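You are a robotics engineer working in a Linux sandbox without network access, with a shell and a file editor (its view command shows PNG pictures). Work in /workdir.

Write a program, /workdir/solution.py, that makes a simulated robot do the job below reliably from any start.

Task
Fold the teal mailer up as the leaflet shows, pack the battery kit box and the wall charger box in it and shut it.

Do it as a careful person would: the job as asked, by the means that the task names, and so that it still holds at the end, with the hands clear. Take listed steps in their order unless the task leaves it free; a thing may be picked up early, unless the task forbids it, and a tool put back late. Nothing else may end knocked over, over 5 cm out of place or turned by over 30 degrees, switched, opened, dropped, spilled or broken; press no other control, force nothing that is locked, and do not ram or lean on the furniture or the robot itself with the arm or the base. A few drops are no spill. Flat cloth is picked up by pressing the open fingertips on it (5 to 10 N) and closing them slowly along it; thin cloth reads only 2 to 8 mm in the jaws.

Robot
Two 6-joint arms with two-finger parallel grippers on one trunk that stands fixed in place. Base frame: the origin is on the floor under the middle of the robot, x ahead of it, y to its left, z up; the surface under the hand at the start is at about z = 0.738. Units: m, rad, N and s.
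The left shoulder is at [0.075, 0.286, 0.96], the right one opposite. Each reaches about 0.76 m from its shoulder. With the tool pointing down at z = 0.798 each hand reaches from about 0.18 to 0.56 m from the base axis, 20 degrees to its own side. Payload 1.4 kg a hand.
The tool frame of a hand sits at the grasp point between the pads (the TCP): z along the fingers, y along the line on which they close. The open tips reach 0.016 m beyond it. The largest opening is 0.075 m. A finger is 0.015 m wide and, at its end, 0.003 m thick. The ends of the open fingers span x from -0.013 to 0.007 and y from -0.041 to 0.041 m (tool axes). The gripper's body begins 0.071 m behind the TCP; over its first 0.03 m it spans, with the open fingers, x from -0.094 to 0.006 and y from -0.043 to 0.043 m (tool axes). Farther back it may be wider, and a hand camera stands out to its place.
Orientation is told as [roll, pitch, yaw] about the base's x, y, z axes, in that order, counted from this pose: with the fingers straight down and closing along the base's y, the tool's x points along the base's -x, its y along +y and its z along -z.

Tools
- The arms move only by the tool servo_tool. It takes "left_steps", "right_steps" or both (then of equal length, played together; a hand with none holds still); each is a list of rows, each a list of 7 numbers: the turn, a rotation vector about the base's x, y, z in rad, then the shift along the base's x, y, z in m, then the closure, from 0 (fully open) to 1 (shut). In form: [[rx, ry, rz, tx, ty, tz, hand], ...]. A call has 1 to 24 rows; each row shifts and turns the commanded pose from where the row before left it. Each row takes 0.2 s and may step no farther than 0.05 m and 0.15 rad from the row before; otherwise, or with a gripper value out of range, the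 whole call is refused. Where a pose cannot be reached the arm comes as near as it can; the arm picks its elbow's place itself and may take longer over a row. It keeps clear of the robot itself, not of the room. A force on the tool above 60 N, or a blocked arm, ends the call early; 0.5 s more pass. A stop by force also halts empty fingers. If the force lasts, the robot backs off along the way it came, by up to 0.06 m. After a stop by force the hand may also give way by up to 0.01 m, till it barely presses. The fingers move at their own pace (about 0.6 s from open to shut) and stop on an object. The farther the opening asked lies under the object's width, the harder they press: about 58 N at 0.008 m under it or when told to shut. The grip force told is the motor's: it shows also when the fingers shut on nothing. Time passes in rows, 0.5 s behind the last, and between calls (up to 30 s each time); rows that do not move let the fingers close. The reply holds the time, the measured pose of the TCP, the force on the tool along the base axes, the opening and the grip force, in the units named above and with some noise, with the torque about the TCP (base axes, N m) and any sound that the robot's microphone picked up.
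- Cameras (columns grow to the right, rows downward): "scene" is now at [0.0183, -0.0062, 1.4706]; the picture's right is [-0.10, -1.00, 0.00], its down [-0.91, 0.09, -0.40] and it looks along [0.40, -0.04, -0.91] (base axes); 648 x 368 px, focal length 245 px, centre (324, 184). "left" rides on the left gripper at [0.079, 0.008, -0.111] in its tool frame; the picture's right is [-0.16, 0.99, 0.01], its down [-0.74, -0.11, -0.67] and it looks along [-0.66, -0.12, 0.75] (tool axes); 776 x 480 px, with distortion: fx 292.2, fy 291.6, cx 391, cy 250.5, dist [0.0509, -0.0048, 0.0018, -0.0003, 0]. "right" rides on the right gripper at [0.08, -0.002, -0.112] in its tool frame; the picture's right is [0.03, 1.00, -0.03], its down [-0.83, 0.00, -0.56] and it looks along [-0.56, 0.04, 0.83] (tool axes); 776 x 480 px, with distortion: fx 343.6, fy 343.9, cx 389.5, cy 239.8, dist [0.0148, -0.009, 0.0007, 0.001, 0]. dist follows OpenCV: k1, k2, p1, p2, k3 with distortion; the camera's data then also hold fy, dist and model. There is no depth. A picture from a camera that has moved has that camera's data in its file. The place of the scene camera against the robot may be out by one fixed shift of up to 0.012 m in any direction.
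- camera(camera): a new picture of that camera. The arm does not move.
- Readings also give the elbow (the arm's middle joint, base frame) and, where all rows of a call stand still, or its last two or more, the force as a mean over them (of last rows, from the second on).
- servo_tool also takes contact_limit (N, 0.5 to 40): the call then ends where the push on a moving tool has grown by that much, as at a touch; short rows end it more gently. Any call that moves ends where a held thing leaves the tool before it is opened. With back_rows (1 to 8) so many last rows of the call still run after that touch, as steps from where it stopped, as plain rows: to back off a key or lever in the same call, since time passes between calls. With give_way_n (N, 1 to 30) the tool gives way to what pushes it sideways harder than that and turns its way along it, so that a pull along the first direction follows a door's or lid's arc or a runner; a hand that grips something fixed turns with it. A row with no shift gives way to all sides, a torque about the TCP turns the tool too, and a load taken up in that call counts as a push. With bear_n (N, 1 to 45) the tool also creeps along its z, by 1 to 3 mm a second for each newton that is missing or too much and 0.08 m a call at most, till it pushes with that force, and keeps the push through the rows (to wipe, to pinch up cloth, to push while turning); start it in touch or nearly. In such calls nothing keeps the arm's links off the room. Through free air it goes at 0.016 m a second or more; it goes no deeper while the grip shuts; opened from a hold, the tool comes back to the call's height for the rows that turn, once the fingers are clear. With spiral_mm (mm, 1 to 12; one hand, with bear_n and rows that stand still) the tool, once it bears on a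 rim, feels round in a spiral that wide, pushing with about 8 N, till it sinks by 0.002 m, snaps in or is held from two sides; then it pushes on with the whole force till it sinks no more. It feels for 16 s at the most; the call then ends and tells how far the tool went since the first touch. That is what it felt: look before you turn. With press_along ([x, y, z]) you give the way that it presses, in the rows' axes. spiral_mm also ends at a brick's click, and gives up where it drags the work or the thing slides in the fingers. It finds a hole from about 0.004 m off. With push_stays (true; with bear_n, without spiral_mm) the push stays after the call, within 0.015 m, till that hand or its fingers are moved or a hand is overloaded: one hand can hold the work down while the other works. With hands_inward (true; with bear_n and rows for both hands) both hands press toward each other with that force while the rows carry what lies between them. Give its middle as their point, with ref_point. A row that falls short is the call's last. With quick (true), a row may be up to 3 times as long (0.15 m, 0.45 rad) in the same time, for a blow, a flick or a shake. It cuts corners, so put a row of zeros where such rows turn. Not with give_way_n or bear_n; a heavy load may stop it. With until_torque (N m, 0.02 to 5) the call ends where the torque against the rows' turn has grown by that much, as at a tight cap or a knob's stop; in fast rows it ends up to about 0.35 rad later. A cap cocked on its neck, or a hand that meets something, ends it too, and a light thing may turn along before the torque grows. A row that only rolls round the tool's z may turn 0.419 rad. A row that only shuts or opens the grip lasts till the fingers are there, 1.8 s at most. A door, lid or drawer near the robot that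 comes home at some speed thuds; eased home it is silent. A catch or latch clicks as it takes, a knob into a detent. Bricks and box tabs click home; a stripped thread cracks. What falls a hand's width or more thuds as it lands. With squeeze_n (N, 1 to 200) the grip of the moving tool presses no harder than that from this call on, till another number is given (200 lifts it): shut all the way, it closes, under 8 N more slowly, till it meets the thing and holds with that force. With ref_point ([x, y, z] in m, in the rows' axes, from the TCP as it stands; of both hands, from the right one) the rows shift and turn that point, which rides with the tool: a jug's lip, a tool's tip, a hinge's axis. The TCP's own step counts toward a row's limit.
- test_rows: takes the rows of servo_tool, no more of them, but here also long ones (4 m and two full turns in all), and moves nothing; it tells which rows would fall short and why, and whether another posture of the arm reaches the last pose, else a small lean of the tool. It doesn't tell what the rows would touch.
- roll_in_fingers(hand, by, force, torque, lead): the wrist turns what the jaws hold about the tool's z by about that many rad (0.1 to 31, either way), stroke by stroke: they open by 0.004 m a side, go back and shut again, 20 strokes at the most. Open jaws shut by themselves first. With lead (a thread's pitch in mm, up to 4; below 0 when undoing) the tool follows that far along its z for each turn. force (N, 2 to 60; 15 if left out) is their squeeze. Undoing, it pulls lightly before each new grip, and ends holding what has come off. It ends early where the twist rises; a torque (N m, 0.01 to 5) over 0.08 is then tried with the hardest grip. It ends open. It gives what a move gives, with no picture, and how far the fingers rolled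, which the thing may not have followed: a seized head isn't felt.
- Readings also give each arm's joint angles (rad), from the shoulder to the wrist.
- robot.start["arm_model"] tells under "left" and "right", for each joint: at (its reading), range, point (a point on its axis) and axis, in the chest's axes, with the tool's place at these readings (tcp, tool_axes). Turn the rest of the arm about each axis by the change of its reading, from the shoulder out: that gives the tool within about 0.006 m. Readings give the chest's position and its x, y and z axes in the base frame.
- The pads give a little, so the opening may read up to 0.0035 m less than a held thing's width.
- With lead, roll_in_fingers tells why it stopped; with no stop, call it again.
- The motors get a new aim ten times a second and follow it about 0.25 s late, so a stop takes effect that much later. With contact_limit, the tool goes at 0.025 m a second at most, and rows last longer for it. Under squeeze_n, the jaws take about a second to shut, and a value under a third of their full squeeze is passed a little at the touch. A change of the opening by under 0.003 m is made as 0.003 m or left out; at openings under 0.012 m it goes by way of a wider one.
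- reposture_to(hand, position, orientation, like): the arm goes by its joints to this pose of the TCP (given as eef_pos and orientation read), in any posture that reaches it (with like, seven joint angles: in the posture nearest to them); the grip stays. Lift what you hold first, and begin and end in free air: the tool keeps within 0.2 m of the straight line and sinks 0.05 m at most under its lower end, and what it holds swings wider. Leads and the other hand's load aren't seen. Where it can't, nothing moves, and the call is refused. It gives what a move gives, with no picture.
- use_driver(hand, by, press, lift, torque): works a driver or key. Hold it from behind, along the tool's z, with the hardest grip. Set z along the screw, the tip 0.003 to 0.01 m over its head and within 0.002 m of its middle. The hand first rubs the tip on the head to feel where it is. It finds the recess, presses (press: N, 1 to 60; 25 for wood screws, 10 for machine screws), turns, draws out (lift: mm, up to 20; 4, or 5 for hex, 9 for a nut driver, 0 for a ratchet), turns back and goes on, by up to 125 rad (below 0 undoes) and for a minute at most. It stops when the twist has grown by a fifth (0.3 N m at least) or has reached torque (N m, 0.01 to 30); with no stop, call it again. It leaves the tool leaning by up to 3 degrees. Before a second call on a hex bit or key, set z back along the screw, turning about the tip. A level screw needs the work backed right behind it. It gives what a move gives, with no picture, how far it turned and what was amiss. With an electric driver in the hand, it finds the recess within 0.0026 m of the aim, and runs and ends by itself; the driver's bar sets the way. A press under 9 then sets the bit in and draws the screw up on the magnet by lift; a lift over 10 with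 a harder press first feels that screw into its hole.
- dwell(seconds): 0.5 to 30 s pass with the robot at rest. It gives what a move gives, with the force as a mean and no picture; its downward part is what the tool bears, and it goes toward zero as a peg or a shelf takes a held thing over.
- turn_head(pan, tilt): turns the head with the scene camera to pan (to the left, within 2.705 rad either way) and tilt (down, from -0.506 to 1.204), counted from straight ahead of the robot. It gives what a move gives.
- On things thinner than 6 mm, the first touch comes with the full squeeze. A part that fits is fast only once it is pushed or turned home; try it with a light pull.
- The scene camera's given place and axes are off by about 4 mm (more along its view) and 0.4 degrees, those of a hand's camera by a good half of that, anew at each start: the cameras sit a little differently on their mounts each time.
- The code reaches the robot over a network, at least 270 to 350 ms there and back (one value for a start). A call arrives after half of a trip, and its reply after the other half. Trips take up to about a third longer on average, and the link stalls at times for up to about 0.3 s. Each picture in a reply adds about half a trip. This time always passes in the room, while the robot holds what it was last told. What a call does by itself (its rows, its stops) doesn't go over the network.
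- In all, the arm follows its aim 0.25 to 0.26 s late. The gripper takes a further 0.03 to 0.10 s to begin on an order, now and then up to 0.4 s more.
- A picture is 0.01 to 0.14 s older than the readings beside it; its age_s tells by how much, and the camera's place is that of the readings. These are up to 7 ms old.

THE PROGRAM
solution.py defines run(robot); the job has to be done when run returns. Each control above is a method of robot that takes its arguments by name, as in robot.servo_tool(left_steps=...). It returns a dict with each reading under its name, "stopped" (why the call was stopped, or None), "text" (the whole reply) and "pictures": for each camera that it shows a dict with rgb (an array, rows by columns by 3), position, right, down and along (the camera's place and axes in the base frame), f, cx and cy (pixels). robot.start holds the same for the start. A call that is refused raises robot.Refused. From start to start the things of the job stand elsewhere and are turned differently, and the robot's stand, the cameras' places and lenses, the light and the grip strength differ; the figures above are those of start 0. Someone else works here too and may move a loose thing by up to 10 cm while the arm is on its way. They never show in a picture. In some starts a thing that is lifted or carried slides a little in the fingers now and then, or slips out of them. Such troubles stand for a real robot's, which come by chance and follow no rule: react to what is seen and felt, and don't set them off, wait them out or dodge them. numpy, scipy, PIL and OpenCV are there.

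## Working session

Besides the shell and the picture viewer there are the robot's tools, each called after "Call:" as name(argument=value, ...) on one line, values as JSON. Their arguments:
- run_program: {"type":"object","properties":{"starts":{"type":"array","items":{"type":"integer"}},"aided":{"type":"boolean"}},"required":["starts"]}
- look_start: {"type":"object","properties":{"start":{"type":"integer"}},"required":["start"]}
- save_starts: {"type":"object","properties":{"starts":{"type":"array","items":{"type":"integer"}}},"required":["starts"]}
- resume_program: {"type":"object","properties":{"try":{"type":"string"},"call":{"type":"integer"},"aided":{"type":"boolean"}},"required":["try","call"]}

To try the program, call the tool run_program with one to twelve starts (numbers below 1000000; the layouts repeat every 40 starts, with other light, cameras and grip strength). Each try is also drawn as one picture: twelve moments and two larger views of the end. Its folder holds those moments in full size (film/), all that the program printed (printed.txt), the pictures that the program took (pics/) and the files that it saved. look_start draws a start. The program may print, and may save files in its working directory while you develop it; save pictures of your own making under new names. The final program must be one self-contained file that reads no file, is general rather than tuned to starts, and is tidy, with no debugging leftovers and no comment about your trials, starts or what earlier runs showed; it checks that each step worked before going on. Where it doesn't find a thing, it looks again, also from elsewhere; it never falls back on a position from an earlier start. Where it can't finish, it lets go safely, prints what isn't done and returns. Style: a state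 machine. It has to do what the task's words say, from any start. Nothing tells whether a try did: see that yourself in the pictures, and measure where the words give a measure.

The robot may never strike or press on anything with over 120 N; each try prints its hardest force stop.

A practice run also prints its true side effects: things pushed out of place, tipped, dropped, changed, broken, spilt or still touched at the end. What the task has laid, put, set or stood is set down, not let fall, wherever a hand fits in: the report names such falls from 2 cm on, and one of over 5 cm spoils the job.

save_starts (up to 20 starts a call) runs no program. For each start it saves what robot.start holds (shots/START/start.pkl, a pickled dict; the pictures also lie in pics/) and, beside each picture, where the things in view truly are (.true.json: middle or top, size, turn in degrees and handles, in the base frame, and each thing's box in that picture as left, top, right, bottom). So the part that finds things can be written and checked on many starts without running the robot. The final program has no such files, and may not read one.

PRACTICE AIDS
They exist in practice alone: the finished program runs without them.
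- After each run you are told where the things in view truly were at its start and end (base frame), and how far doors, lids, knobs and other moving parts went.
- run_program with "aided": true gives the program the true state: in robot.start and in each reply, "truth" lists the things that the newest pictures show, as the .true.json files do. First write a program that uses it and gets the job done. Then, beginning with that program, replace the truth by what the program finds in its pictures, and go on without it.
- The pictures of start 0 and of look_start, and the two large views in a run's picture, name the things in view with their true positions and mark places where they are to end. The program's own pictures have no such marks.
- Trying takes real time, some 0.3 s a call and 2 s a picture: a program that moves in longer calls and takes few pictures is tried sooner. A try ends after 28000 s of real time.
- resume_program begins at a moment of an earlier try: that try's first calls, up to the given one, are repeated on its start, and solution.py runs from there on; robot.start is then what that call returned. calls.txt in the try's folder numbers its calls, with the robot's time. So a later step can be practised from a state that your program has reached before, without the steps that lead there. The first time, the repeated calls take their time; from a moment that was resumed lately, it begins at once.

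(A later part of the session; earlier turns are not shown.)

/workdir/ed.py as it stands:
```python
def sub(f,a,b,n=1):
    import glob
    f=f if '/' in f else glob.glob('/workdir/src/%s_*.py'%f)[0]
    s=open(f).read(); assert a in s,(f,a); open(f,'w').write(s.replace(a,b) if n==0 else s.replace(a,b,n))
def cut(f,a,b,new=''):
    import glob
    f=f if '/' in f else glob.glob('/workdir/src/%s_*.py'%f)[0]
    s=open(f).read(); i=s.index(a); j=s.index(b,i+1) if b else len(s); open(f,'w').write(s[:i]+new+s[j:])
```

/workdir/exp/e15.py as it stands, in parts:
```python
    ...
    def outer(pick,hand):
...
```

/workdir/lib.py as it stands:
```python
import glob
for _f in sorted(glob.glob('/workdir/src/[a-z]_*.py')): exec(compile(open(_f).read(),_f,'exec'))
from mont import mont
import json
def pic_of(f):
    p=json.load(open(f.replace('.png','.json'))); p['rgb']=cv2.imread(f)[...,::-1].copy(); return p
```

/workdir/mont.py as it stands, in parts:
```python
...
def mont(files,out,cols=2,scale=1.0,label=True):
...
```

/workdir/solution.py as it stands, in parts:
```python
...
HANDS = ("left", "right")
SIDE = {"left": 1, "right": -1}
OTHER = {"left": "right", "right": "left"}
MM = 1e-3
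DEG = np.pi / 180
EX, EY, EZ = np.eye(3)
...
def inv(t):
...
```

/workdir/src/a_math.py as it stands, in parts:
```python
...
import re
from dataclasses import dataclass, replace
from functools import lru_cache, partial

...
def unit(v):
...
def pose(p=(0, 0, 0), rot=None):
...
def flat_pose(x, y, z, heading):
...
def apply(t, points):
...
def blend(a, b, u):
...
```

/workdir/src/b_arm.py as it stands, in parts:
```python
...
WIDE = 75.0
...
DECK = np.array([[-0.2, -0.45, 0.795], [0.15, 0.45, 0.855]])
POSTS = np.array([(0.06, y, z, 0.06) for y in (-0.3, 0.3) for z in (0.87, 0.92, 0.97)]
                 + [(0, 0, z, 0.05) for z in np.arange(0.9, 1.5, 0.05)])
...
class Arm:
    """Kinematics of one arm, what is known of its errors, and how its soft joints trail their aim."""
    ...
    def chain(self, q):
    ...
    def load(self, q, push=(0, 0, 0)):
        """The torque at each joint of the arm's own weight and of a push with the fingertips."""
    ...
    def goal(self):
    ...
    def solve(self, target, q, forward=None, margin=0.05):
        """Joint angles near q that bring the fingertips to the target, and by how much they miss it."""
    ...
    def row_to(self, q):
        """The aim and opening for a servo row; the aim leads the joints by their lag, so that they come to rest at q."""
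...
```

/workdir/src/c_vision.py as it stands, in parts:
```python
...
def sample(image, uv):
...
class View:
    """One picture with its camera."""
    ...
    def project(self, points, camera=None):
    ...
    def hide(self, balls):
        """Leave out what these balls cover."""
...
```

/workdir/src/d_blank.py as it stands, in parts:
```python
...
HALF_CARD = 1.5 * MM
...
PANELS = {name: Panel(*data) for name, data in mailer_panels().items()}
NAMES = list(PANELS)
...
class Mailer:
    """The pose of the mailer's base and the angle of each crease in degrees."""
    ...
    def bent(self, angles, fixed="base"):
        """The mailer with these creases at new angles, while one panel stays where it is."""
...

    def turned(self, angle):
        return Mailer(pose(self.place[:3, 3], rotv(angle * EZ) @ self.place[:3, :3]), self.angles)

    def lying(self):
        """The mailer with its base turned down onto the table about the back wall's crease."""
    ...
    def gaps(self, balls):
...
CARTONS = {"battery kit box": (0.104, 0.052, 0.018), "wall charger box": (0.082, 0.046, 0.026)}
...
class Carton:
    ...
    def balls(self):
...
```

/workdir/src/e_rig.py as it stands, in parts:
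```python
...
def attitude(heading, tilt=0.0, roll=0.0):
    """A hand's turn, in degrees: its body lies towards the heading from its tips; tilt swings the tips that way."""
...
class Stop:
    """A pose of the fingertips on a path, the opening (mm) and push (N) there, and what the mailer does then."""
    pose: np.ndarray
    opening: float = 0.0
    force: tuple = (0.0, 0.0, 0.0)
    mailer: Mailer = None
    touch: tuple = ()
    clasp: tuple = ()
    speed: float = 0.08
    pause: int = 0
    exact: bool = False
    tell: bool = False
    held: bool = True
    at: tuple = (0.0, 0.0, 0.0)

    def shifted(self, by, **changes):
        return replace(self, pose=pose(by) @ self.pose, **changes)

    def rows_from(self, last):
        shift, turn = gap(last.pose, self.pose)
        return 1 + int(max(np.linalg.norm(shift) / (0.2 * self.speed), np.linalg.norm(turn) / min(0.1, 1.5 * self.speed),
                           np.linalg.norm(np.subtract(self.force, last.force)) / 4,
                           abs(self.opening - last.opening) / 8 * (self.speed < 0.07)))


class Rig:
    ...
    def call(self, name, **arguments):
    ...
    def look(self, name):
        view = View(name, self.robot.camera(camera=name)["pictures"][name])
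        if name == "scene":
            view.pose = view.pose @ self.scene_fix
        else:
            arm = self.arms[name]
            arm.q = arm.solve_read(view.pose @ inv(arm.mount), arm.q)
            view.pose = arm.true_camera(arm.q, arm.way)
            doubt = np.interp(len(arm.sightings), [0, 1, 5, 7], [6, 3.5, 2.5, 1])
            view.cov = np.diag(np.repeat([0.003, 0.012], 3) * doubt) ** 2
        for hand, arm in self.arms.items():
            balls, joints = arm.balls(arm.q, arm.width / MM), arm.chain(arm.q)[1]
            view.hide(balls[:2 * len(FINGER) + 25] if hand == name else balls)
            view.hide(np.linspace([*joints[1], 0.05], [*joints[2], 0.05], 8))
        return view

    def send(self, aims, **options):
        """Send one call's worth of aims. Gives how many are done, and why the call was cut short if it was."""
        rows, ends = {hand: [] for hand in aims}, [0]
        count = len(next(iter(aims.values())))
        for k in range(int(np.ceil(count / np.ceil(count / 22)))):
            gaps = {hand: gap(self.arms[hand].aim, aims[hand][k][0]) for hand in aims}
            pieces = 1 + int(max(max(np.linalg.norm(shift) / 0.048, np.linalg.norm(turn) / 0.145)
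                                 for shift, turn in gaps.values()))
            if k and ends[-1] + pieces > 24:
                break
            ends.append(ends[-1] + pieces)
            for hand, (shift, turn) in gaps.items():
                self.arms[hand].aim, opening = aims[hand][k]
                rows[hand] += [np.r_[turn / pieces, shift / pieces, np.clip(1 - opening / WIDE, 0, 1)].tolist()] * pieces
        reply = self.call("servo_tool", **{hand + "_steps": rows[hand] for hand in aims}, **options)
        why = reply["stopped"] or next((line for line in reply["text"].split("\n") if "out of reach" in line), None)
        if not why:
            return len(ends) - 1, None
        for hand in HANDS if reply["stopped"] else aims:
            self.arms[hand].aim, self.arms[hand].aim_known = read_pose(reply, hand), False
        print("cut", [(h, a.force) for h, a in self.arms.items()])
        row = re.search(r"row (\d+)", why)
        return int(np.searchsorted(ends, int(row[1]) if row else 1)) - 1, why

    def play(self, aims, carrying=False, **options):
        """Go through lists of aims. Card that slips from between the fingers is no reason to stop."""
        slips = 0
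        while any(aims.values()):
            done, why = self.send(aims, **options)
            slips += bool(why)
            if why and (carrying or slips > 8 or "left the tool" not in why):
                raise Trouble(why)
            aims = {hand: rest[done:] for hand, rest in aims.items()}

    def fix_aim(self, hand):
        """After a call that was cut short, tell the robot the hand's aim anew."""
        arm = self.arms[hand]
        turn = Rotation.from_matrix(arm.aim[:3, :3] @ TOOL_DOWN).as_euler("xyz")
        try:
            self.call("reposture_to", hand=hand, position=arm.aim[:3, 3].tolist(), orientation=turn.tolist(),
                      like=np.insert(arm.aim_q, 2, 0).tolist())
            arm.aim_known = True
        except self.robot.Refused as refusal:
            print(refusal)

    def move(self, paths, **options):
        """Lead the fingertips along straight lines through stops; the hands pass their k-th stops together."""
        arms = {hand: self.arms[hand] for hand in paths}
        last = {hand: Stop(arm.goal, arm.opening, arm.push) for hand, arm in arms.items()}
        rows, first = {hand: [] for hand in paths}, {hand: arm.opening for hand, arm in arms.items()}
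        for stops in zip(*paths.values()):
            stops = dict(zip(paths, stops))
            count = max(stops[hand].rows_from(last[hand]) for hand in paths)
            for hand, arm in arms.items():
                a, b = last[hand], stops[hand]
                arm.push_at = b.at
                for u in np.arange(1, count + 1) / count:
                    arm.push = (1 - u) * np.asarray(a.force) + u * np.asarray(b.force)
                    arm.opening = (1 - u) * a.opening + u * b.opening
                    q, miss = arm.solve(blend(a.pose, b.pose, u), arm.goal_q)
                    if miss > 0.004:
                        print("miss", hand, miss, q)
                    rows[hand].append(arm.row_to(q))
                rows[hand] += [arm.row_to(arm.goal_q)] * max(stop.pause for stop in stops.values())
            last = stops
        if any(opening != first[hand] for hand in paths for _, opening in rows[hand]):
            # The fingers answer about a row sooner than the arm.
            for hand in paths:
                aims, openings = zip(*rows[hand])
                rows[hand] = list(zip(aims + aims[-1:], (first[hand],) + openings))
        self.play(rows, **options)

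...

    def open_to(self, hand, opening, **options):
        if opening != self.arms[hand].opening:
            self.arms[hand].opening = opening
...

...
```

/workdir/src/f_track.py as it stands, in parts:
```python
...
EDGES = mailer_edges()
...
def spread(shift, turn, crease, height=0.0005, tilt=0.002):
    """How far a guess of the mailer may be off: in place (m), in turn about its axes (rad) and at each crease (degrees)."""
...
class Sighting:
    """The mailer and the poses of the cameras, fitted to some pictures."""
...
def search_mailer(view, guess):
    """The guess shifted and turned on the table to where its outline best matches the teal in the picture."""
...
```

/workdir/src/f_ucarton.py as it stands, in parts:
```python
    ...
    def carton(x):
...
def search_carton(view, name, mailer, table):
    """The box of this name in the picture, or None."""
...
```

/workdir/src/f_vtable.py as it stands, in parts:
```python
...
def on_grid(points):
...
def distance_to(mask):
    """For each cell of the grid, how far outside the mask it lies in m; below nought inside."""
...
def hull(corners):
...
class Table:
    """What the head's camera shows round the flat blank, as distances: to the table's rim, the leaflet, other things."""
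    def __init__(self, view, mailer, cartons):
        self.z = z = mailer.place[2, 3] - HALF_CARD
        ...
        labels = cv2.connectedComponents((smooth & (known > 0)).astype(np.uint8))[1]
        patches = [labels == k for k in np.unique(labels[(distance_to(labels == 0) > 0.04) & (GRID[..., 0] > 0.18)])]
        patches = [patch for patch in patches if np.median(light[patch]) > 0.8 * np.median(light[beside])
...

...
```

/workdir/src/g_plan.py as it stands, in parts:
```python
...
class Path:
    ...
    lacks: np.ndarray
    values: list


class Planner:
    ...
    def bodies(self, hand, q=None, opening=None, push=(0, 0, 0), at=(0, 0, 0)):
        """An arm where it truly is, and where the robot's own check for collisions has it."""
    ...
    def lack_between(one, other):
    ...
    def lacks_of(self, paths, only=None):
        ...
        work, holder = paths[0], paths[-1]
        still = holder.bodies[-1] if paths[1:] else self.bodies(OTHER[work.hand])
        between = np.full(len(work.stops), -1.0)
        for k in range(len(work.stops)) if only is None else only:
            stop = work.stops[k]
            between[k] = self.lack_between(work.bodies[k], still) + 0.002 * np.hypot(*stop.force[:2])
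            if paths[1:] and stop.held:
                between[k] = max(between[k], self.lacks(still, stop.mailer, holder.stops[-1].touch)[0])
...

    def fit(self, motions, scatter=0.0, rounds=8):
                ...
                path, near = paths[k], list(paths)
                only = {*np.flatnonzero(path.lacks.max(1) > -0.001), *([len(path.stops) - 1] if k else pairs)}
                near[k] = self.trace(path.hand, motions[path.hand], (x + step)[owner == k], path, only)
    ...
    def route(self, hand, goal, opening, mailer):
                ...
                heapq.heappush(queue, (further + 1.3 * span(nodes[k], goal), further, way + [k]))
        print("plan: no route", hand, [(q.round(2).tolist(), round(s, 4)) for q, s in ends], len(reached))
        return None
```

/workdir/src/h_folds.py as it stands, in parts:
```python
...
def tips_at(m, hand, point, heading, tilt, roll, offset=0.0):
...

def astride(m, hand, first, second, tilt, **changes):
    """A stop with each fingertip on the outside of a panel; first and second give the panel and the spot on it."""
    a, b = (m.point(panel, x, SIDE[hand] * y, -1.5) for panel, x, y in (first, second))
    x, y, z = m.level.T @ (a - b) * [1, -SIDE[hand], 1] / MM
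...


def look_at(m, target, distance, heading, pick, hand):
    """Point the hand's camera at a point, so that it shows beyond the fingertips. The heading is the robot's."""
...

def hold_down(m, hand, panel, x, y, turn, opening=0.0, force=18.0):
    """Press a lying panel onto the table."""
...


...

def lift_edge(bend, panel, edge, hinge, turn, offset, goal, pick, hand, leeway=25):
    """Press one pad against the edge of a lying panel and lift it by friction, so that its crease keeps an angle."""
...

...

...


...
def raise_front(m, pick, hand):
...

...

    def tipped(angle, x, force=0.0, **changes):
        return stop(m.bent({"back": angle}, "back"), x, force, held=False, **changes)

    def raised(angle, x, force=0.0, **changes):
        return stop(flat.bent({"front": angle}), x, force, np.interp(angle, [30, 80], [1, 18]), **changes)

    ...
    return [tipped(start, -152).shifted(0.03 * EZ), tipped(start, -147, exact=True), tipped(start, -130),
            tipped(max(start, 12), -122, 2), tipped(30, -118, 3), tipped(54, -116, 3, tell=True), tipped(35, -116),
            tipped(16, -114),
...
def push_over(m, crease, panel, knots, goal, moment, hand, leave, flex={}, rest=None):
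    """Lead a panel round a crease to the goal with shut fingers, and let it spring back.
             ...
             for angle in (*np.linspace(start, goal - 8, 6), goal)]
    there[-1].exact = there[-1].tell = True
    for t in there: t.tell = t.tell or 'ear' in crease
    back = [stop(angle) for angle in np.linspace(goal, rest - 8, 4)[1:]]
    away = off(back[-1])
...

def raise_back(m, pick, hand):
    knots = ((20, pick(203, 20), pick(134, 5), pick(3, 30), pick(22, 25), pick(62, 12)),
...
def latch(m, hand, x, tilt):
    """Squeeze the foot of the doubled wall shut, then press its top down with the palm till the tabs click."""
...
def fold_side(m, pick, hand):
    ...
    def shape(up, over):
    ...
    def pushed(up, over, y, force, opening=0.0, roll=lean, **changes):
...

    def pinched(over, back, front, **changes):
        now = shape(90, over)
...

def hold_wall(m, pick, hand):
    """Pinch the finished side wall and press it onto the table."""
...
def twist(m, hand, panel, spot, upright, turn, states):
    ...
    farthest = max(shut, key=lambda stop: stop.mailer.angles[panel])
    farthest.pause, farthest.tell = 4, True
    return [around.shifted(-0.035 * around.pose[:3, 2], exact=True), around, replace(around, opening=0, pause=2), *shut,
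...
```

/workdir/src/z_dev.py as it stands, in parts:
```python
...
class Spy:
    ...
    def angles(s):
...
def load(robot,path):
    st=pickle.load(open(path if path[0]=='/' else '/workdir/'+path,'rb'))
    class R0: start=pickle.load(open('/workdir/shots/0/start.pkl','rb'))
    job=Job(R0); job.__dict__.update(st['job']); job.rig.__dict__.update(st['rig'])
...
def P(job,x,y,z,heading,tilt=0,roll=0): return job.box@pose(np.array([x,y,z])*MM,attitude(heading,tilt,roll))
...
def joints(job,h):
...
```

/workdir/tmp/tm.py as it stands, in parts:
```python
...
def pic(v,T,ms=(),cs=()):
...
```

View /workdir/tmp/m.png

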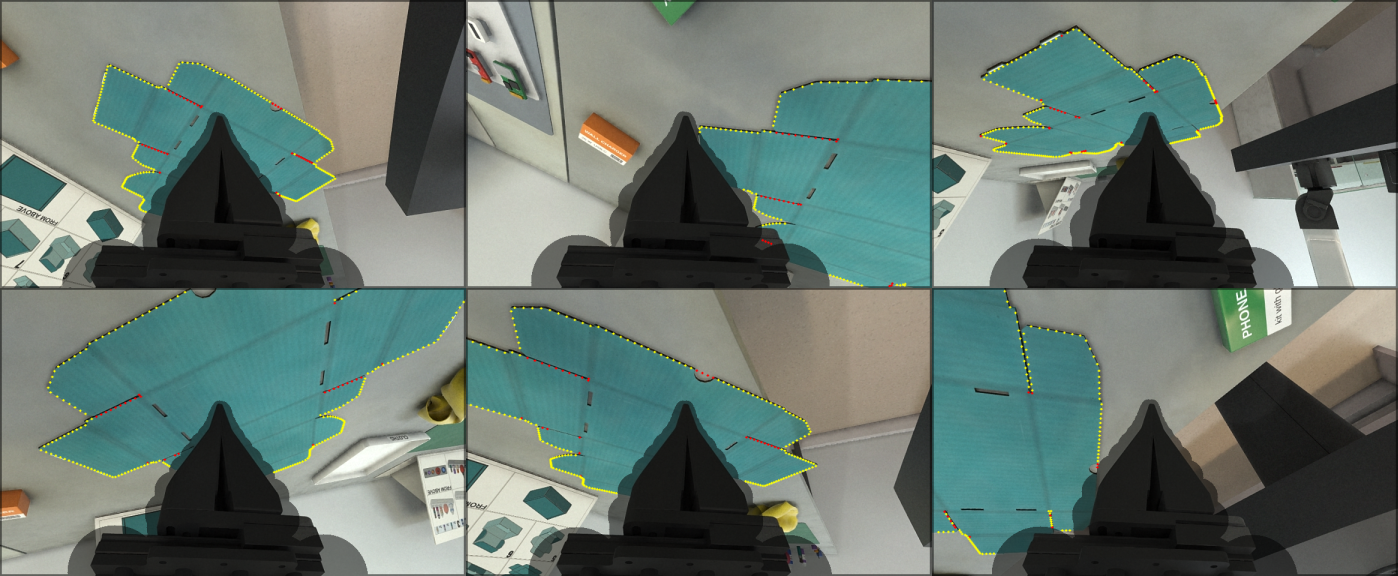

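```bash
cd /workdir && python3 - <<'E'
from ed import *
import re
# ---- table
cut('src/f_vtable.py','    def gap',None,'''    def gaps(self, points):
        """How far points lie from the low things and from the leaflet, which leans back."""
        height = points[..., 2] - self.z
        low = sample(self.things, on_grid(points))
        leaflet = sample(self.leaflet, on_grid(points[..., :2] - 0.35 * height[..., None] * unit(points[..., :2])))
        return np.minimum(np.maximum(low, height - 0.02), np.maximum(leaflet, height - 0.28))

    def gap(self, balls):
        return (self.gaps(balls[None])[0] - balls[:, 3]).min()
''')
# ---- rig
sub('e','    tell: bool = False\n','    ratchet: bool = False\n')
sub('e','''        print("cut", [(h, a.force) for h, a in self.arms.items()])\n''','')
sub('e','def play(self, aims, carrying=False, **options):','def play(self, aims, **options):')
sub('e','        slips = 0\n','        slips, carrying = 0, any(self.arms[hand].cargo for hand in aims)\n')
sub('e','''        try:
            self.call("reposture_to"''','''        if arm.aim_known:
            return
        with suppress(self.robot.Refused):
            self.call("reposture_to"''')
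sub('e','''        except self.robot.Refused as refusal:
            print(refusal)
''','')
sub('a','from dataclasses','from collections import Counter\nfrom contextlib import suppress\nfrom dataclasses')
sub('a','lru_cache, partial','partial')
sub('e','''                    q, miss = arm.solve(blend(a.pose, b.pose, u), arm.goal_q)
                    if miss > 0.004:
                        print("miss", hand, miss, q)
                    rows[hand].append(arm.row_to(q))''','''                    rows[hand].append(arm.row_to(arm.solve(blend(a.pose, b.pose, u), arm.goal_q)[0]))''')
sub('e','    def open_to(','''    def ratchet(self, hand, stop):
        """Squeeze again and again until the doubled wall is as thin as it should be."""
        arm, stop = self.arms[hand], replace(stop, speed=0.08)
        for _ in range(8):
            if arm.width > 0.0105:
                self.move({hand: [replace(stop, opening=arm.width / MM + 7, pause=1), stop]})

    def relax(self):
        """Give up all pushing and let the arms rest where they are."""
        for arm in self.arms.values():
            arm.push, arm.trim, arm.goal_q = np.zeros(3), np.zeros(6), arm.q
            if not arm.cargo and arm.width > 0.001:
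                arm.opening = min(WIDE, arm.width / MM + 12)
        self.play({hand: [arm.row_to(arm.q)] * 2 for hand, arm in self.arms.items()})

    def open_to(''')
# ---- planner
sub('g','''        still = holder.bodies[-1] if paths[1:] else self.bodies(OTHER[work.hand])
''','''        still = holder.bodies[-1] if paths[1:] else self.bodies(OTHER[work.hand])
        paired = paths[1:] and len(work.stops) == len(holder.stops)
''')
sub('g','''self.lack_between(work.bodies[k], still) + 0.002 * np.hypot(*stop.force[:2])
            if paths[1:] and stop.held:''','''(self.lack_between(work.bodies[k], holder.bodies[k] if paired else still)
                          + 0.002 * np.hypot(*stop.force[:2]))
            if paths[1:] and stop.held and not paired:''')
sub('g','*([len(path.stops) - 1] if k else pairs)}','*np.minimum(pairs, len(path.stops) - 1), len(path.stops) - 1}')
sub('g','''        print("plan: no route", hand, [(q.round(2).tolist(), round(s, 4)) for q, s in ends], len(reached))\n''','')
sub('g','''    values: list
''','''    values: list
''')
# ---- motions
s=open('src/h_folds.py').read()
s=s.replace(', tell=True','').replace("there[-1].exact = there[-1].tell = True\n    for t in there: t.tell = t.tell or 'ear' in crease\n","there[-1].exact = True\n").replace('farthest.pause, farthest.tell = 4, True','farthest.pause = 4').replace(', held=False, **changes)\n\n    lid, away',', **changes)\n\n    lid, away')
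open('src/h_folds.py','w').write(s)
sub('h','stop(12, 0, 3, pause=3)','stop(12, 0, 3, pause=3, ratchet=True)')
sub('h','def hold_down','''def watch(m, pick, hand):
    return look_at(m, m.point("base", 30, 0, 40), 400, 80, pick, hand)


SURVEY = ((0.39, 0.06, 0.19, 40, 0), (0.32, 0.21, 0.10, 55, 15), (0.51, 0.21, 0.11, 100, -10), (0.49, 0.06, 0.13, 10, 20),
          (0.41, -0.04, 0.10, 95, -20), (0.32, -0.01, 0.10, 45, 0), (0.38, 0.10, 0.09, -20, 0), (0.38, 0.35, 0.15, 80, 0))


def survey(m, x, y, z, heading, roll, pick, hand):
    """One of the poses, spread over the working space, from which the hand's camera sees much of the flat blank."""
    point = x, np.clip(m.place[1, 3], -0.15, 0.15) + SIDE[hand] * pick(y, 0.04), m.place[2, 3] + z
    return [Stop(pose(point, attitude(-SIDE[hand] * pick(heading, 20), pick(8, 35), -SIDE[hand] * pick(roll, 15))), mailer=m)]


def hold_down''')
sub('h','def lift_edge','''def hold_outer(m, pick, hand):
    return hold_down(m, hand, hand + " outer", pick(0, 45), pick(135, 22), (pick(40, 120), pick(15, 35), pick(0, 35)), force=9)


def drag(hold, way, pick, hand):
    """Together with the other hand: slide the mailer through a list of its poses."""
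    *down, held = hold(way[0], pick, hand)
    moves = [now.place @ inv(way[0].place) for now in way]
    spots = [apply(move, held.pose[:3, 3]) for move in moves]
    pulls = [held.force - 0.3 * held.force[2] * unit(b - a) for a, b in zip(spots, spots[1:])]
    return [*down[:2], down[-1], held,
            *(replace(held, pose=move @ held.pose, mailer=now, force=pull) for move, now, pull in zip(moves[1:], way[1:], pulls)),
            *(replace(stop, pose=moves[-1] @ stop.pose, mailer=way[-1]) for stop in (held, down[-1], *down[1::-1]))]


def lift_edge''')
sub('h','def raise_back','''def stand_front(m, pick, hand):
    spot = -118, pick(-20, 30), pick(90, 30), pick(20, 20), pick(-22, 20)
    return push_over(m, "front", "front", [(0, *spot)], 95, 0.08, hand, (-35, 0), rest=87)


def raise_back''')
cut('h','    def pinched(over','def hold_wall','''    def pinched(over, back, front, up=90, **changes):
        now = shape(up, over)
        a, b = now.point(outer, x, side * back, -1.5), now.point(inner, x, side * front, -1.5)
        tips = tips_at(m, hand, (a + b) / 2, 0, last, np.arcsin(unit(b - a)[2]) / DEG)
        return Stop(tips, np.linalg.norm(b - a) / MM, -3 * EZ, now, touch, speed=0.05, **changes)

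    up, over = m.angles[outer], m.angles[top] + m.angles[inner]
    if over > 70:
        around = replace(pinched(over, 140, 225, up), force=(0, 0, 0))
        begin = [around.shifted(-back * around.pose[:3, 2], exact=back == 0.015) for back in (0.05, 0.015, 0)]
        begin.append(pinched(max(over - 10, 95), 138, 227, (up + 90) / 2))
    else:
        before = pushed(up, over, 264, 0)
        before.pose[2, 3] = max(m.place[2, 3] + 0.003, before.pose[2, 3] - 0.03)
        begin = [before.shifted(0.03 * EZ), replace(before, exact=True), pushed(up, over, 241, 0), pushed(up + 6, 28, 233, 0.5),
                 *(pushed(angle, 30, 227, 1.5) for angle in (18, 40, 62) if angle > up + 8), pushed(80, 30, 227, 1.5, 0, 50),
                 pushed(85, 35, 227, 1.5, 62, 50, pause=2), pushed(88, 55, 227, 1.5, 62, 48), pushed(89, 80, 227, 2, 62, 45)]
    return [*begin, pinched(105, 135, 230), pinched(125, 131, 235), pinched(140, 127, 240), pinched(150, 123, 244, pause=1),
            *latch(shape(90, 180), hand, x, last)]


''')
open('src/h_folds.py','a').write('''


def slide_carton(m, carton, goal, pick, hand):
    """Press both fingertips on a box that lies too far off for a grip, and slide it."""
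    away = carton.place[:2, 3] - SHOULDER[hand]
    turn = gap(carton.place, goal)[1][2]
    heading = pick((np.arctan2(away[1], away[0]) - 0.2 * turn - carton.heading) / DEG, 40)
    hold = pose([0, 0, carton.size[2] + 0.002], attitude(heading, pick(30, 35)))

    def stop(u, force=(0, 0, 0)):
        return Stop(blend(carton.place, goal, u) @ hold, 34, force, m, (carton.name, "table"), speed=0.05)

    pull = 1.5 * unit(goal[:3, 3] - carton.place[:3, 3]) - 6 * EZ
    return [stop(0).shifted(0.04 * EZ), stop(0).shifted(0.01 * EZ, exact=True), stop(0), stop(0, -6 * EZ),
            *(stop(u, pull) for u in (0.15, 0.5, 1)), stop(1), stop(1).shifted(0.04 * EZ)]
''')
sub('b','POSTS =','SHOULDER = {hand: np.array([0.06, 0.3 * side]) for hand, side in SIDE.items()}\nPOSTS =')
sub('b','(0.06, y, z, 0.06) for y in (-0.3, 0.3) for z','(*spot, z, 0.06) for spot in SHOULDER.values() for z')
sub('d','    def turned(','''    def at(self, x, y, heading):
        return Mailer(flat_pose(x, y, self.place[2, 3], heading), self.angles)

    def latched(self, side):
        return self.angles[side + " outer"] > 80 and self.angles[side + " top"] + self.angles[side + " inner"] > 160

    def turned(''')
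E
cat > src/i_room.py <<'E'


# ---------------------------------------------------------------- where things should lie

WORK_PLACE = np.array([0.425, 0.07, 0.0])
WORK_LEEWAY = np.array([0.012, 0.07, 5 * DEG])


def laid_out(points, spots):
    """The points, given in a thing's own frame, for each of its spots (x, y, heading)."""
    x, y, heading = np.asarray(spots).T[..., None]
    u, v, z = np.asarray(points).T
    return np.stack(np.broadcast_arrays(x + u * np.cos(heading) - v * np.sin(heading),
                                        y + u * np.sin(heading) + v * np.cos(heading), z), -1)


def spot_of(thing):
    return np.r_[thing.place[:2, 3], thing.heading]


def all_spots(xs, ys, headings):
    return np.stack(np.meshgrid(xs, ys, np.multiply(headings, DEG)), -1).reshape(-1, 3)


def outline_points(m):
    panel, point = (column[(EDGES[3] > 0) & EDGES[4]][::3] for column in EDGES[:2])
    return np.einsum("nij,nj->ni", m.stack[panel, :3, :3], point) + m.stack[panel, :3, 3]


def awkwardness(m, table, spots):
    """How badly the mailer would lie at each spot for the next folds."""
    def lack(points, wanted):
        return np.maximum(wanted - table.gaps(laid_out(points, spots)).min(1), 0)

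    x, y, heading = np.asarray(spots).T
    cost = (((spots - WORK_PLACE) / WORK_LEEWAY) ** 2).sum(1)
    if m.angles["back"] < 32:
        # Where the leaflet leaves no room, the flat blank may lie nearer if it is turned away from the robot's deck.
        nearest = np.interp(heading * np.sign(y) / DEG, [-45, -25, 10, 20, 30, 45, 50, 65],
                            [0.5, 0.395, 0.395, 0.385, 0.36, 0.32, 0.32, 0.4])
        cost = np.sqrt(cost) + (np.maximum(nearest - x, 0) / 0.005) ** 2 + (np.maximum(np.abs(y) - 0.22, 0) / 0.02) ** 2
    else:
        beside = [(u, side * v, table.z + z) for side in (1, -1) for u in (-0.02, 0.05) for v, z in ((0.28, 0), (0.33, 0.005))]
        cost += np.minimum(lack(beside, 0) / 0.005, 2) ** 2
    corners = laid_out([(u, v, 0) for u, v in ((-0.05, 0.1), (-0.05, -0.1), (0, 0.15), (0, -0.15))], spots)
    overhang = np.maximum(-sample(table.rim, on_grid(corners)).min(1), 0)
    return cost + (lack(outline_points(m.at(0, 0, 0)), 0.003) / 0.0025) ** 2 + (overhang / 0.005) ** 2


def best_spot(m, table):
    spots = all_spots(np.arange(0.305, 0.45, 0.01), np.arange(-0.2, 0.3, 0.015), range(-48, 49, 4))
    return spots[awkwardness(m, table, spots).argmin()]


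def sliding_way(m, table, goal):
    """Poses of the mailer from here to the goal, drawn back towards the robot where it would meet something."""
    start, points = spot_of(m), outline_points(m.at(0, 0, 0))
    way = [m]
    for spot in np.linspace(start, goal, 3 + int(np.linalg.norm((goal - start) * [1, 1, 0.25]) / 0.05))[1:-1]:
        nearer = spot - np.outer(np.arange(0, 0.06, 0.005), EX)
        room = np.minimum(table.gaps(laid_out(points, nearer)).min(1), 0.005)
        way.append(m.at(*nearer[(room + 0.2 * nearer[:, 0]).argmax()]))
    return way + [m.at(*goal)]


def working_zone(m, table):
    """For each cell, how far it lies outside the room that the mailer and the hands will need."""
    way = sliding_way(m, table, best_spot(m, table))
    raised = way[-1].bent({"back": max(m.angles["back"], 44)})
    way += sliding_way(raised, table, best_spot(raised, table))
    beside = [way[-1].point("base", x, side * y) for x, y in ((-170, 200), (-70, 390), (100, 390), (300, 260)) for side in (1, -1)]
    return distance_to(np.any([hull(beside)] + [hull(outline_points(now)) for now in way], 0)) - 0.01


def footprint(carton, margin=0.0):
    return [(x * carton.size[0], y * (carton.size[1] + 2 * margin), 0) for x in (-0.5, 0, 0.5) for y in (-0.5, 0, 0.5)]


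def crowding(carton, spots, distance, margin=0.0):
    """How far a box at each spot would reach into what a map of distances stands for."""
    return np.maximum(-sample(distance, on_grid(laid_out(footprint(carton, margin), spots))).min(1), 0)


def stretch(hand, spots):
    """How far a box at each spot lies beyond where the hand grips it with ease."""
    x, y = (spots[:, :2] - SHOULDER[hand]).T
    return np.hypot(x, y) - 0.46 - 0.1 * np.cos(spots[:, 2] - np.arctan2(y, x)) ** 2


def parking_spots(carton, hand, table, zone, others):
    """Places for a box outside the working zone, the best first."""
    spots = all_spots(np.arange(0.22, 0.62, 0.02), SIDE[hand] * np.arange(-0.1, 0.7, 0.02), range(-90, 90, 30))
    x, y = (spots[:, :2] - SHOULDER[hand]).T
    cost = (crowding(carton, spots, zone) / 0.01 + crowding(carton, spots, np.minimum(table.plain - 0.003, others - 0.02), 0.015) / 0.002
            + np.maximum(stretch(hand, spots), 0) / 0.01 + np.abs(np.hypot(x, y) - 0.36) / 0.1
            + np.linalg.norm(spots[:, :2] - WORK_PLACE[:2], axis=1) / 0.15)
    chosen = []
    for _ in range(25):
        chosen.append(spots[cost.argmin()])
        cost[np.abs((spots - chosen[-1]) * [1, 1, 0.1]).max(1) < 0.045] = np.inf
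    return [flat_pose(x, y, table.z, heading) for x, y, heading in chosen]


def nearer_spot(carton, hand, table, others):
    """A place that a box can slide to in a straight line, and where it can be gripped."""
    moves = all_spots(np.arange(-0.24, 0.05, 0.015), np.arange(-0.21, 0.22, 0.015), range(-60, 61, 15))
    length, start, room = np.hypot(*moves.T[:2]), spot_of(carton), np.minimum(table.plain, others - 0.008)
    cost = (np.maximum(stretch(hand, start + moves), 0) / 0.01 + length / 0.1 + np.abs(moves[:, 2]) * 0.15 / (length + 0.01)
            + sum(crowding(carton, start + u * moves, room) for u in (0.2, 0.4, 0.6, 0.8, 1)) / 0.008 + 10 * (length < 0.04))
    x, y, heading = start + moves[cost.argmin()]
    return flat_pose(x, y, table.z, heading)
E
cat > tmp/pl.py <<'E'
NOPIC=1
exec(open('tmp/tm.py').read())
def scene(run):
    f=sorted(glob.glob('runs/%s/pics/*_scene.png'%run))[1]; v=View('scene',pic_of(f)); v.cov=np.diag(np.repeat([0.002,0.007],3)**2)
    st=pickle.load(open('shots/0/start.pkl','rb'))
    for h in HANDS:
        a=Arm(st,h); j=a.chain(a.rest)[1]; v.hide(a.balls(a.rest,75)); v.hide(np.linspace([*j[1],0.05],[*j[2],0.05],8))
    s=Sighting([v],search_mailer(v,Mailer(pose([0.4,0.1,0.738]))),spread(0.01,0.05,0.1,0.01)); s=Sighting([v],s.mailer.lying(),spread(0.005,0.02,0.1,0.01))
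    v.pose=s.cameras[0]; m=Mailer(s.mailer.lying().place)
    C=[search_carton(v,n,m,m.place[2,3]-HALF_CARD) for n in CARTONS]
    return v,m,C
ims=[]
for run in sys.argv[1:]:
    v,m,C=scene(run); t=time.time(); T=Table(v,m,C)
    a=best_spot(m,T); r=m.at(*a).bent(dict(back=44,front=44)); b=best_spot(r,T); Z=working_zone(m,T); P=[]
    for c in C:
        o=distance_to(np.any([hull(k.points(footprint(k)/k.size)) for k in (P or C[1:])],0))
        P.append(replace(c,place=parking_spots(c,'right',T,Z,o)[0]))
    for c,k in (C,C[::-1]):
        if stretch('right',spot_of(c)[None])[0]>0.05: P.append(replace(c,place=nearer_spot(c,'right',T,distance_to(np.any([hull(apply(m.frames[n],PANELS[n].corners)) for n in NAMES],0)))))
    print(run,*['%.3f %.2f %d c%.1f;'%(*s[:2],s[2]/DEG,awkwardness(k,T,s[None])[0]) for s,k in ((a,m),(b,r))],'%.1fs'%(time.time()-t))
    ims.append(pic(v,T,[m.at(*a)],P)[:,40:520])
mont(ims,'tmp/m.png',4,1)
E
sed -i '/print("misfit/d' src/f_ucarton.py; python3 tmp/pl.py 064_start{0,2,5,9,10,15,16,18,22,23,28,37}
```

```text
Traceback (most recent call last):
  File "/workdir/tmp/pl.py", line 13, in <module>
    for run in sys.argv[1:]:
               ^^^
NameError: name 'sys' is not defined. Did you forget to import 'sys'?
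```

View /workdir/tmp/m.png

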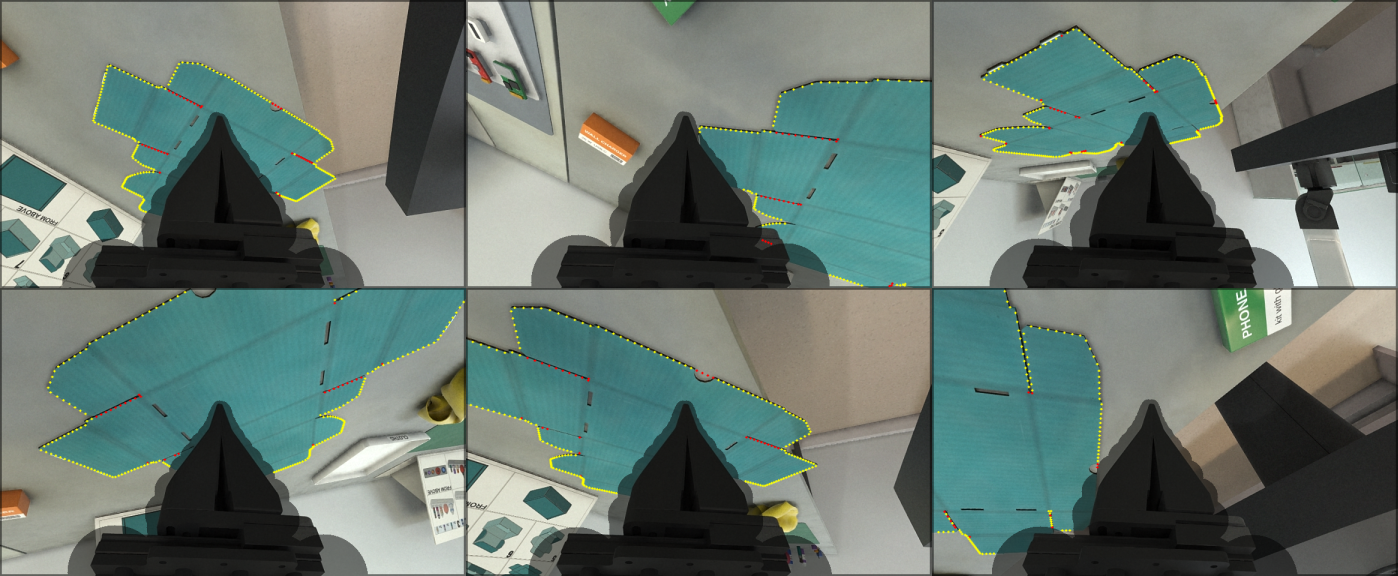

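```bash
cd /workdir && echo "import sys" >> lib.py && python3 tmp/pl.py 064_start{0,2,5,9,10,15,16,18,22,23,28,37}
```

```text
064_start0 0.365 0.21 28 c7.8; 0.425 0.07 0 c0.0; 0.7s
064_start2 0.425 0.06 0 c0.2; 0.425 0.06 0 c0.0; 0.7s
064_start5 0.405 0.22 4 c2.8; 0.425 0.10 0 c0.2; 0.7s
064_start9 0.425 0.18 0 c1.5; 0.425 0.07 0 c0.0; 0.6s
064_start10 0.425 -0.20 0 c77.8; 0.425 -0.20 0 c14.9; 0.6s
064_start15 0.415 0.07 0 c0.8; 0.425 0.07 0 c0.0; 0.7s
064_start16 0.425 0.10 0 c0.4; 0.425 0.09 -4 c0.7; 0.6sTraceback (most recent call last):
  File "/workdir/tmp/pl.py", line 14, in <module>
    v,m,C=scene(run); t=time.time(); T=Table(v,m,C)
                                       ~~~~~^^^^^^^
  File "/workdir/src/f_vtable.py", line 31, in __init__
    known = np.min([blank] + [distance_to(hull(view.on_level(view.project(carton.points(FLANKS)), z))) - 0.01
                                                                          ^^^^^^^^^^^^^
AttributeError: 'NoneType' object has no attribute 'points'
```

```bash
cd /workdir && sed -i 's/    return v,m,C/    return v,m,[c or Carton(n,flat_pose(0.29,-0.17,0.74,-1.3),np.array(CARTONS[n])) for c,n in zip(C,CARTONS)]/' tmp/pl.py && python3 tmp/pl.py 064_start{0,2,5,9,10,15,16,18,22,23,28,37} | tail -5
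```

```text
064_start18 0.435 -0.12 0 c76.9; 0.425 0.12 0 c0.4; 0.6s
064_start22 0.375 0.22 40 c13.0; 0.425 0.18 0 c2.3; 0.6s
064_start23 0.405 0.19 -24 c24.1; 0.425 0.19 -4 c3.6; 0.6s
064_start28 0.425 0.07 0 c0.0; 0.425 0.07 0 c0.0; 0.6s
064_start37 0.415 0.03 0 c1.1; 0.425 0.07 0 c0.0; 0.6s
```

View /workdir/tmp/m.png

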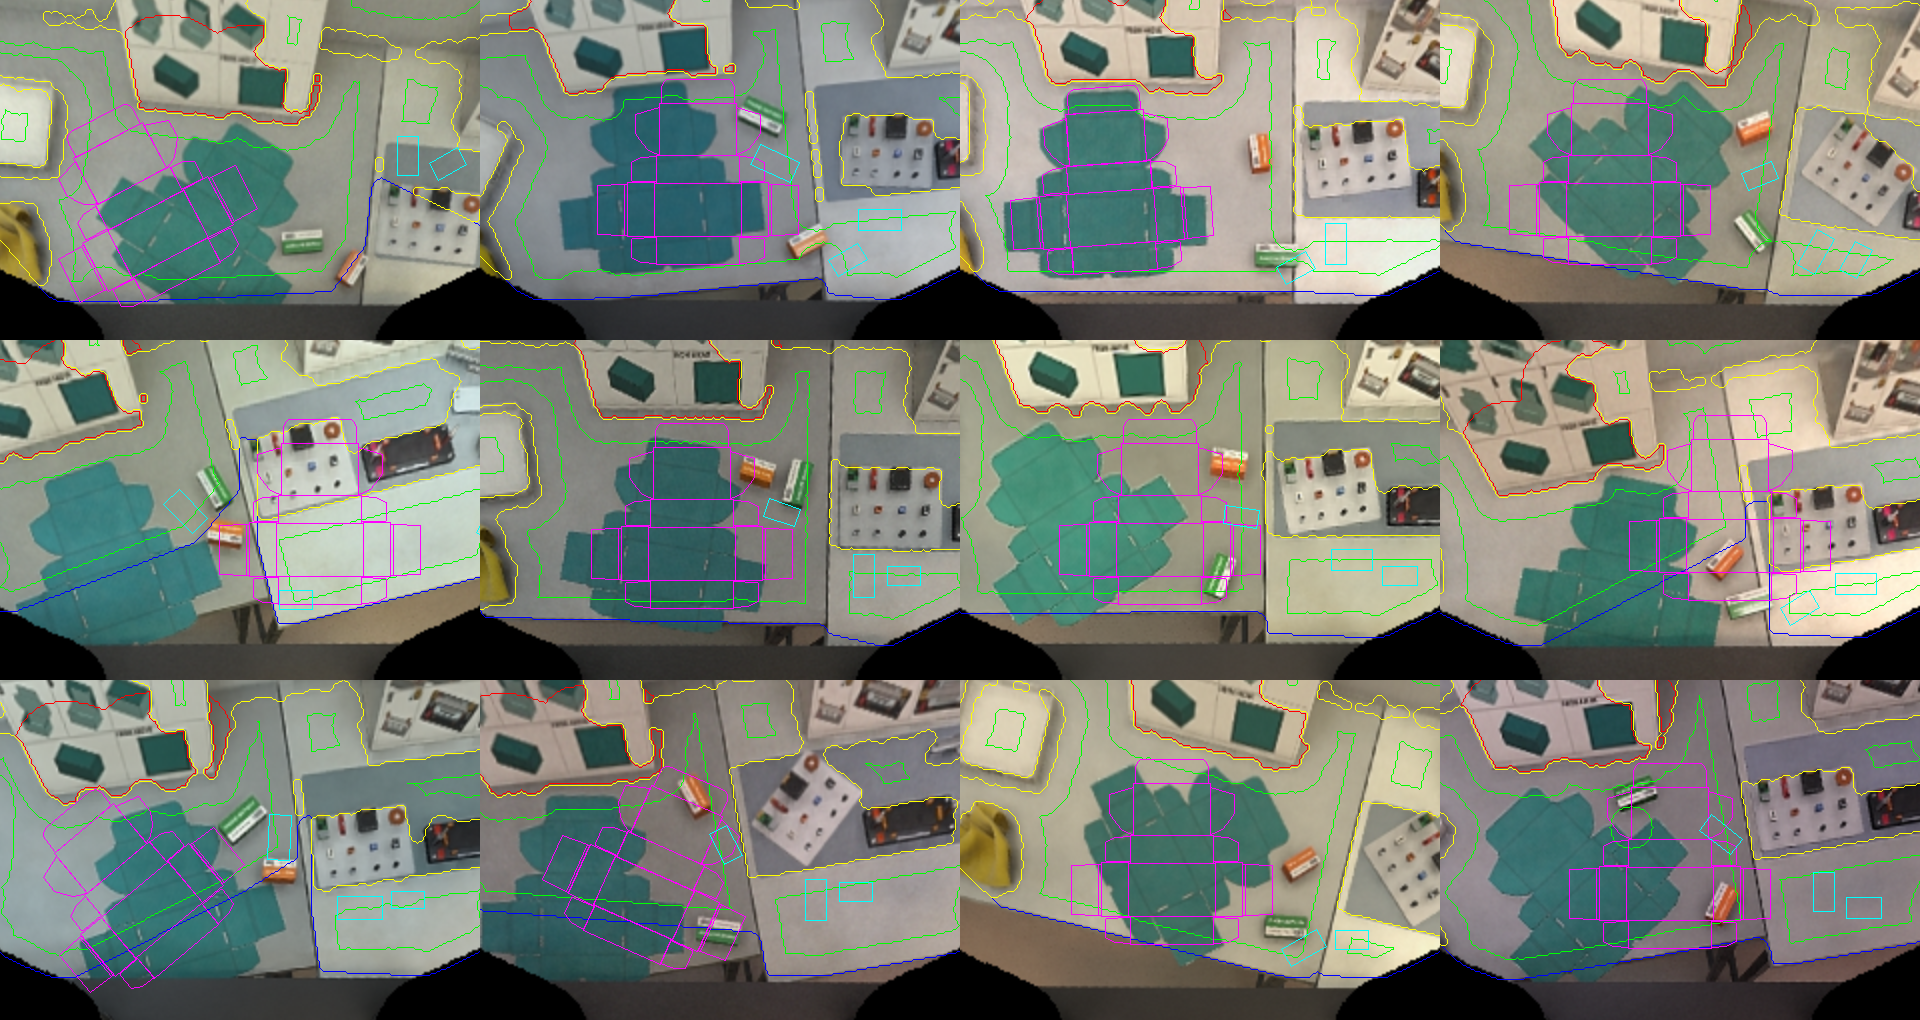

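```bash
cd /workdir && python3 - <<'E'
from ed import *
cut('src/f_vtable.py','        patches = [labels == k','    def gaps','''        patches = [labels == k for k in np.unique(labels[(distance_to(labels == 0) > 0.018) & (GRID[..., 0] > 0.19)])]
        patches = [patch for patch in patches if patch.sum() > 100 and np.median(light[patch]) > 0.8 * np.median(light[beside])
                   and abs(np.median(warmth[patch]) - np.median(warmth[beside])) < 0.15]
        own = np.vstack([GRID[patch] for patch in patches if (patch & beside).any()]
                        + [thing.place[:2, 3] for thing in (mailer, *cartons)])
        tops = [hull(cv2.boxPoints(cv2.minAreaRect(own.astype(np.float32))))] + [hull(GRID[patch]) for patch in patches]
        self.rim = -distance_to(np.maximum.accumulate(distance_to(distance_to(np.any(tops, 0)) < 0.035) < -0.02, 0))
        bare = distance_to(np.any(patches + [known < 0.012], 0))
        things = distance_to(distance_to((bare > 0.015) & (self.rim > 0)) < -0.013) - 0.013
        pictured = distance_to((teal > 0.2) & (blank > 0.02) & (blank < 0.25) & (self.rim > 0.3)) < -0.012
        board = (things < -0.008) & (distance_to(pictured) < 0.14)
        self.leaflet = distance_to(hull(GRID[board]) if board.any() else board)
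        self.things = distance_to((things < 0) & (self.leaflet > 0.02))
        self.plain = np.min([distance_to(bare > 0.012), self.rim, self.leaflet], 0)

''')
sub('src/f_vtable.py','''np.minimum(np.maximum(low, height - 0.02), np.maximum(leaflet, height - 0.28))''','''np.minimum(*(np.where(height < top, aside, np.maximum(aside, height - top))
                            for aside, top in ((low, 0.02), (leaflet, 0.28))))''')
sub('e','            view.hide(np.linspace([*joints[1], 0.05], [*joints[2], 0.05], 8))','            view.hide(np.linspace([*joints[1], 0.055], [*joints[2], 0.05], 8))')
E
python3 tmp/pl.py 064_start{0,2,5,9,10,15,16,18,22,23,28,37}; python3 - <<'E'
from lib import *
v=View('scene',pic_of(sorted(glob.glob('runs/064_start18/pics/*_scene.png'))[1])); u,w=v.project(np.array([0.29,-0.17,0.755])).astype(int)
print(v.rgb[w-14:w+16:2,u+3].tolist())
E
```

```text
064_start0 0.385 0.19 28 c8.0; 0.425 0.07 0 c0.0; 0.7s
064_start2 0.425 0.04 0 c0.5; 0.425 0.06 0 c0.0; 0.6s
064_start5 0.395 0.18 -4 c3.0; 0.425 0.10 0 c0.2; 0.7s
064_start9 0.415 0.09 0 c0.9; 0.425 0.07 0 c0.0; 0.7s
064_start10 0.415 0.16 4 c1.8; 0.425 0.04 0 c0.2; 0.6s
064_start15 0.425 0.07 0 c0.1; 0.425 0.07 0 c0.0; 0.6s
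064_start16 0.425 0.09 0 c0.2; 0.425 0.09 -4 c0.7; 0.6s
064_start18 0.325 0.04 48 c21.8; 0.405 0.13 -4 c4.4; 0.7s
064_start22 0.395 0.10 -24 c5.4; 0.425 0.16 0 c1.7; 0.6s
064_start23 0.405 0.19 -24 c5.4; 0.425 0.01 -4 c1.4; 0.7s
064_start28 0.425 0.07 0 c0.0; 0.425 0.07 0 c0.0; 0.7s
064_start37 0.425 0.04 0 c0.4; 0.425 0.07 0 c0.0; 0.6s
[[185, 169, 152], [180, 164, 147], [175, 160, 143], [169, 155, 141], [152, 133, 119], [247, 230, 211], [198, 182, 164], [247, 244, 222], [141, 162, 121], [156, 174, 135], [189, 197, 166], [226, 230, 205], [255, 255, 235], [45, 43, 23], [142, 124, 109]]
```

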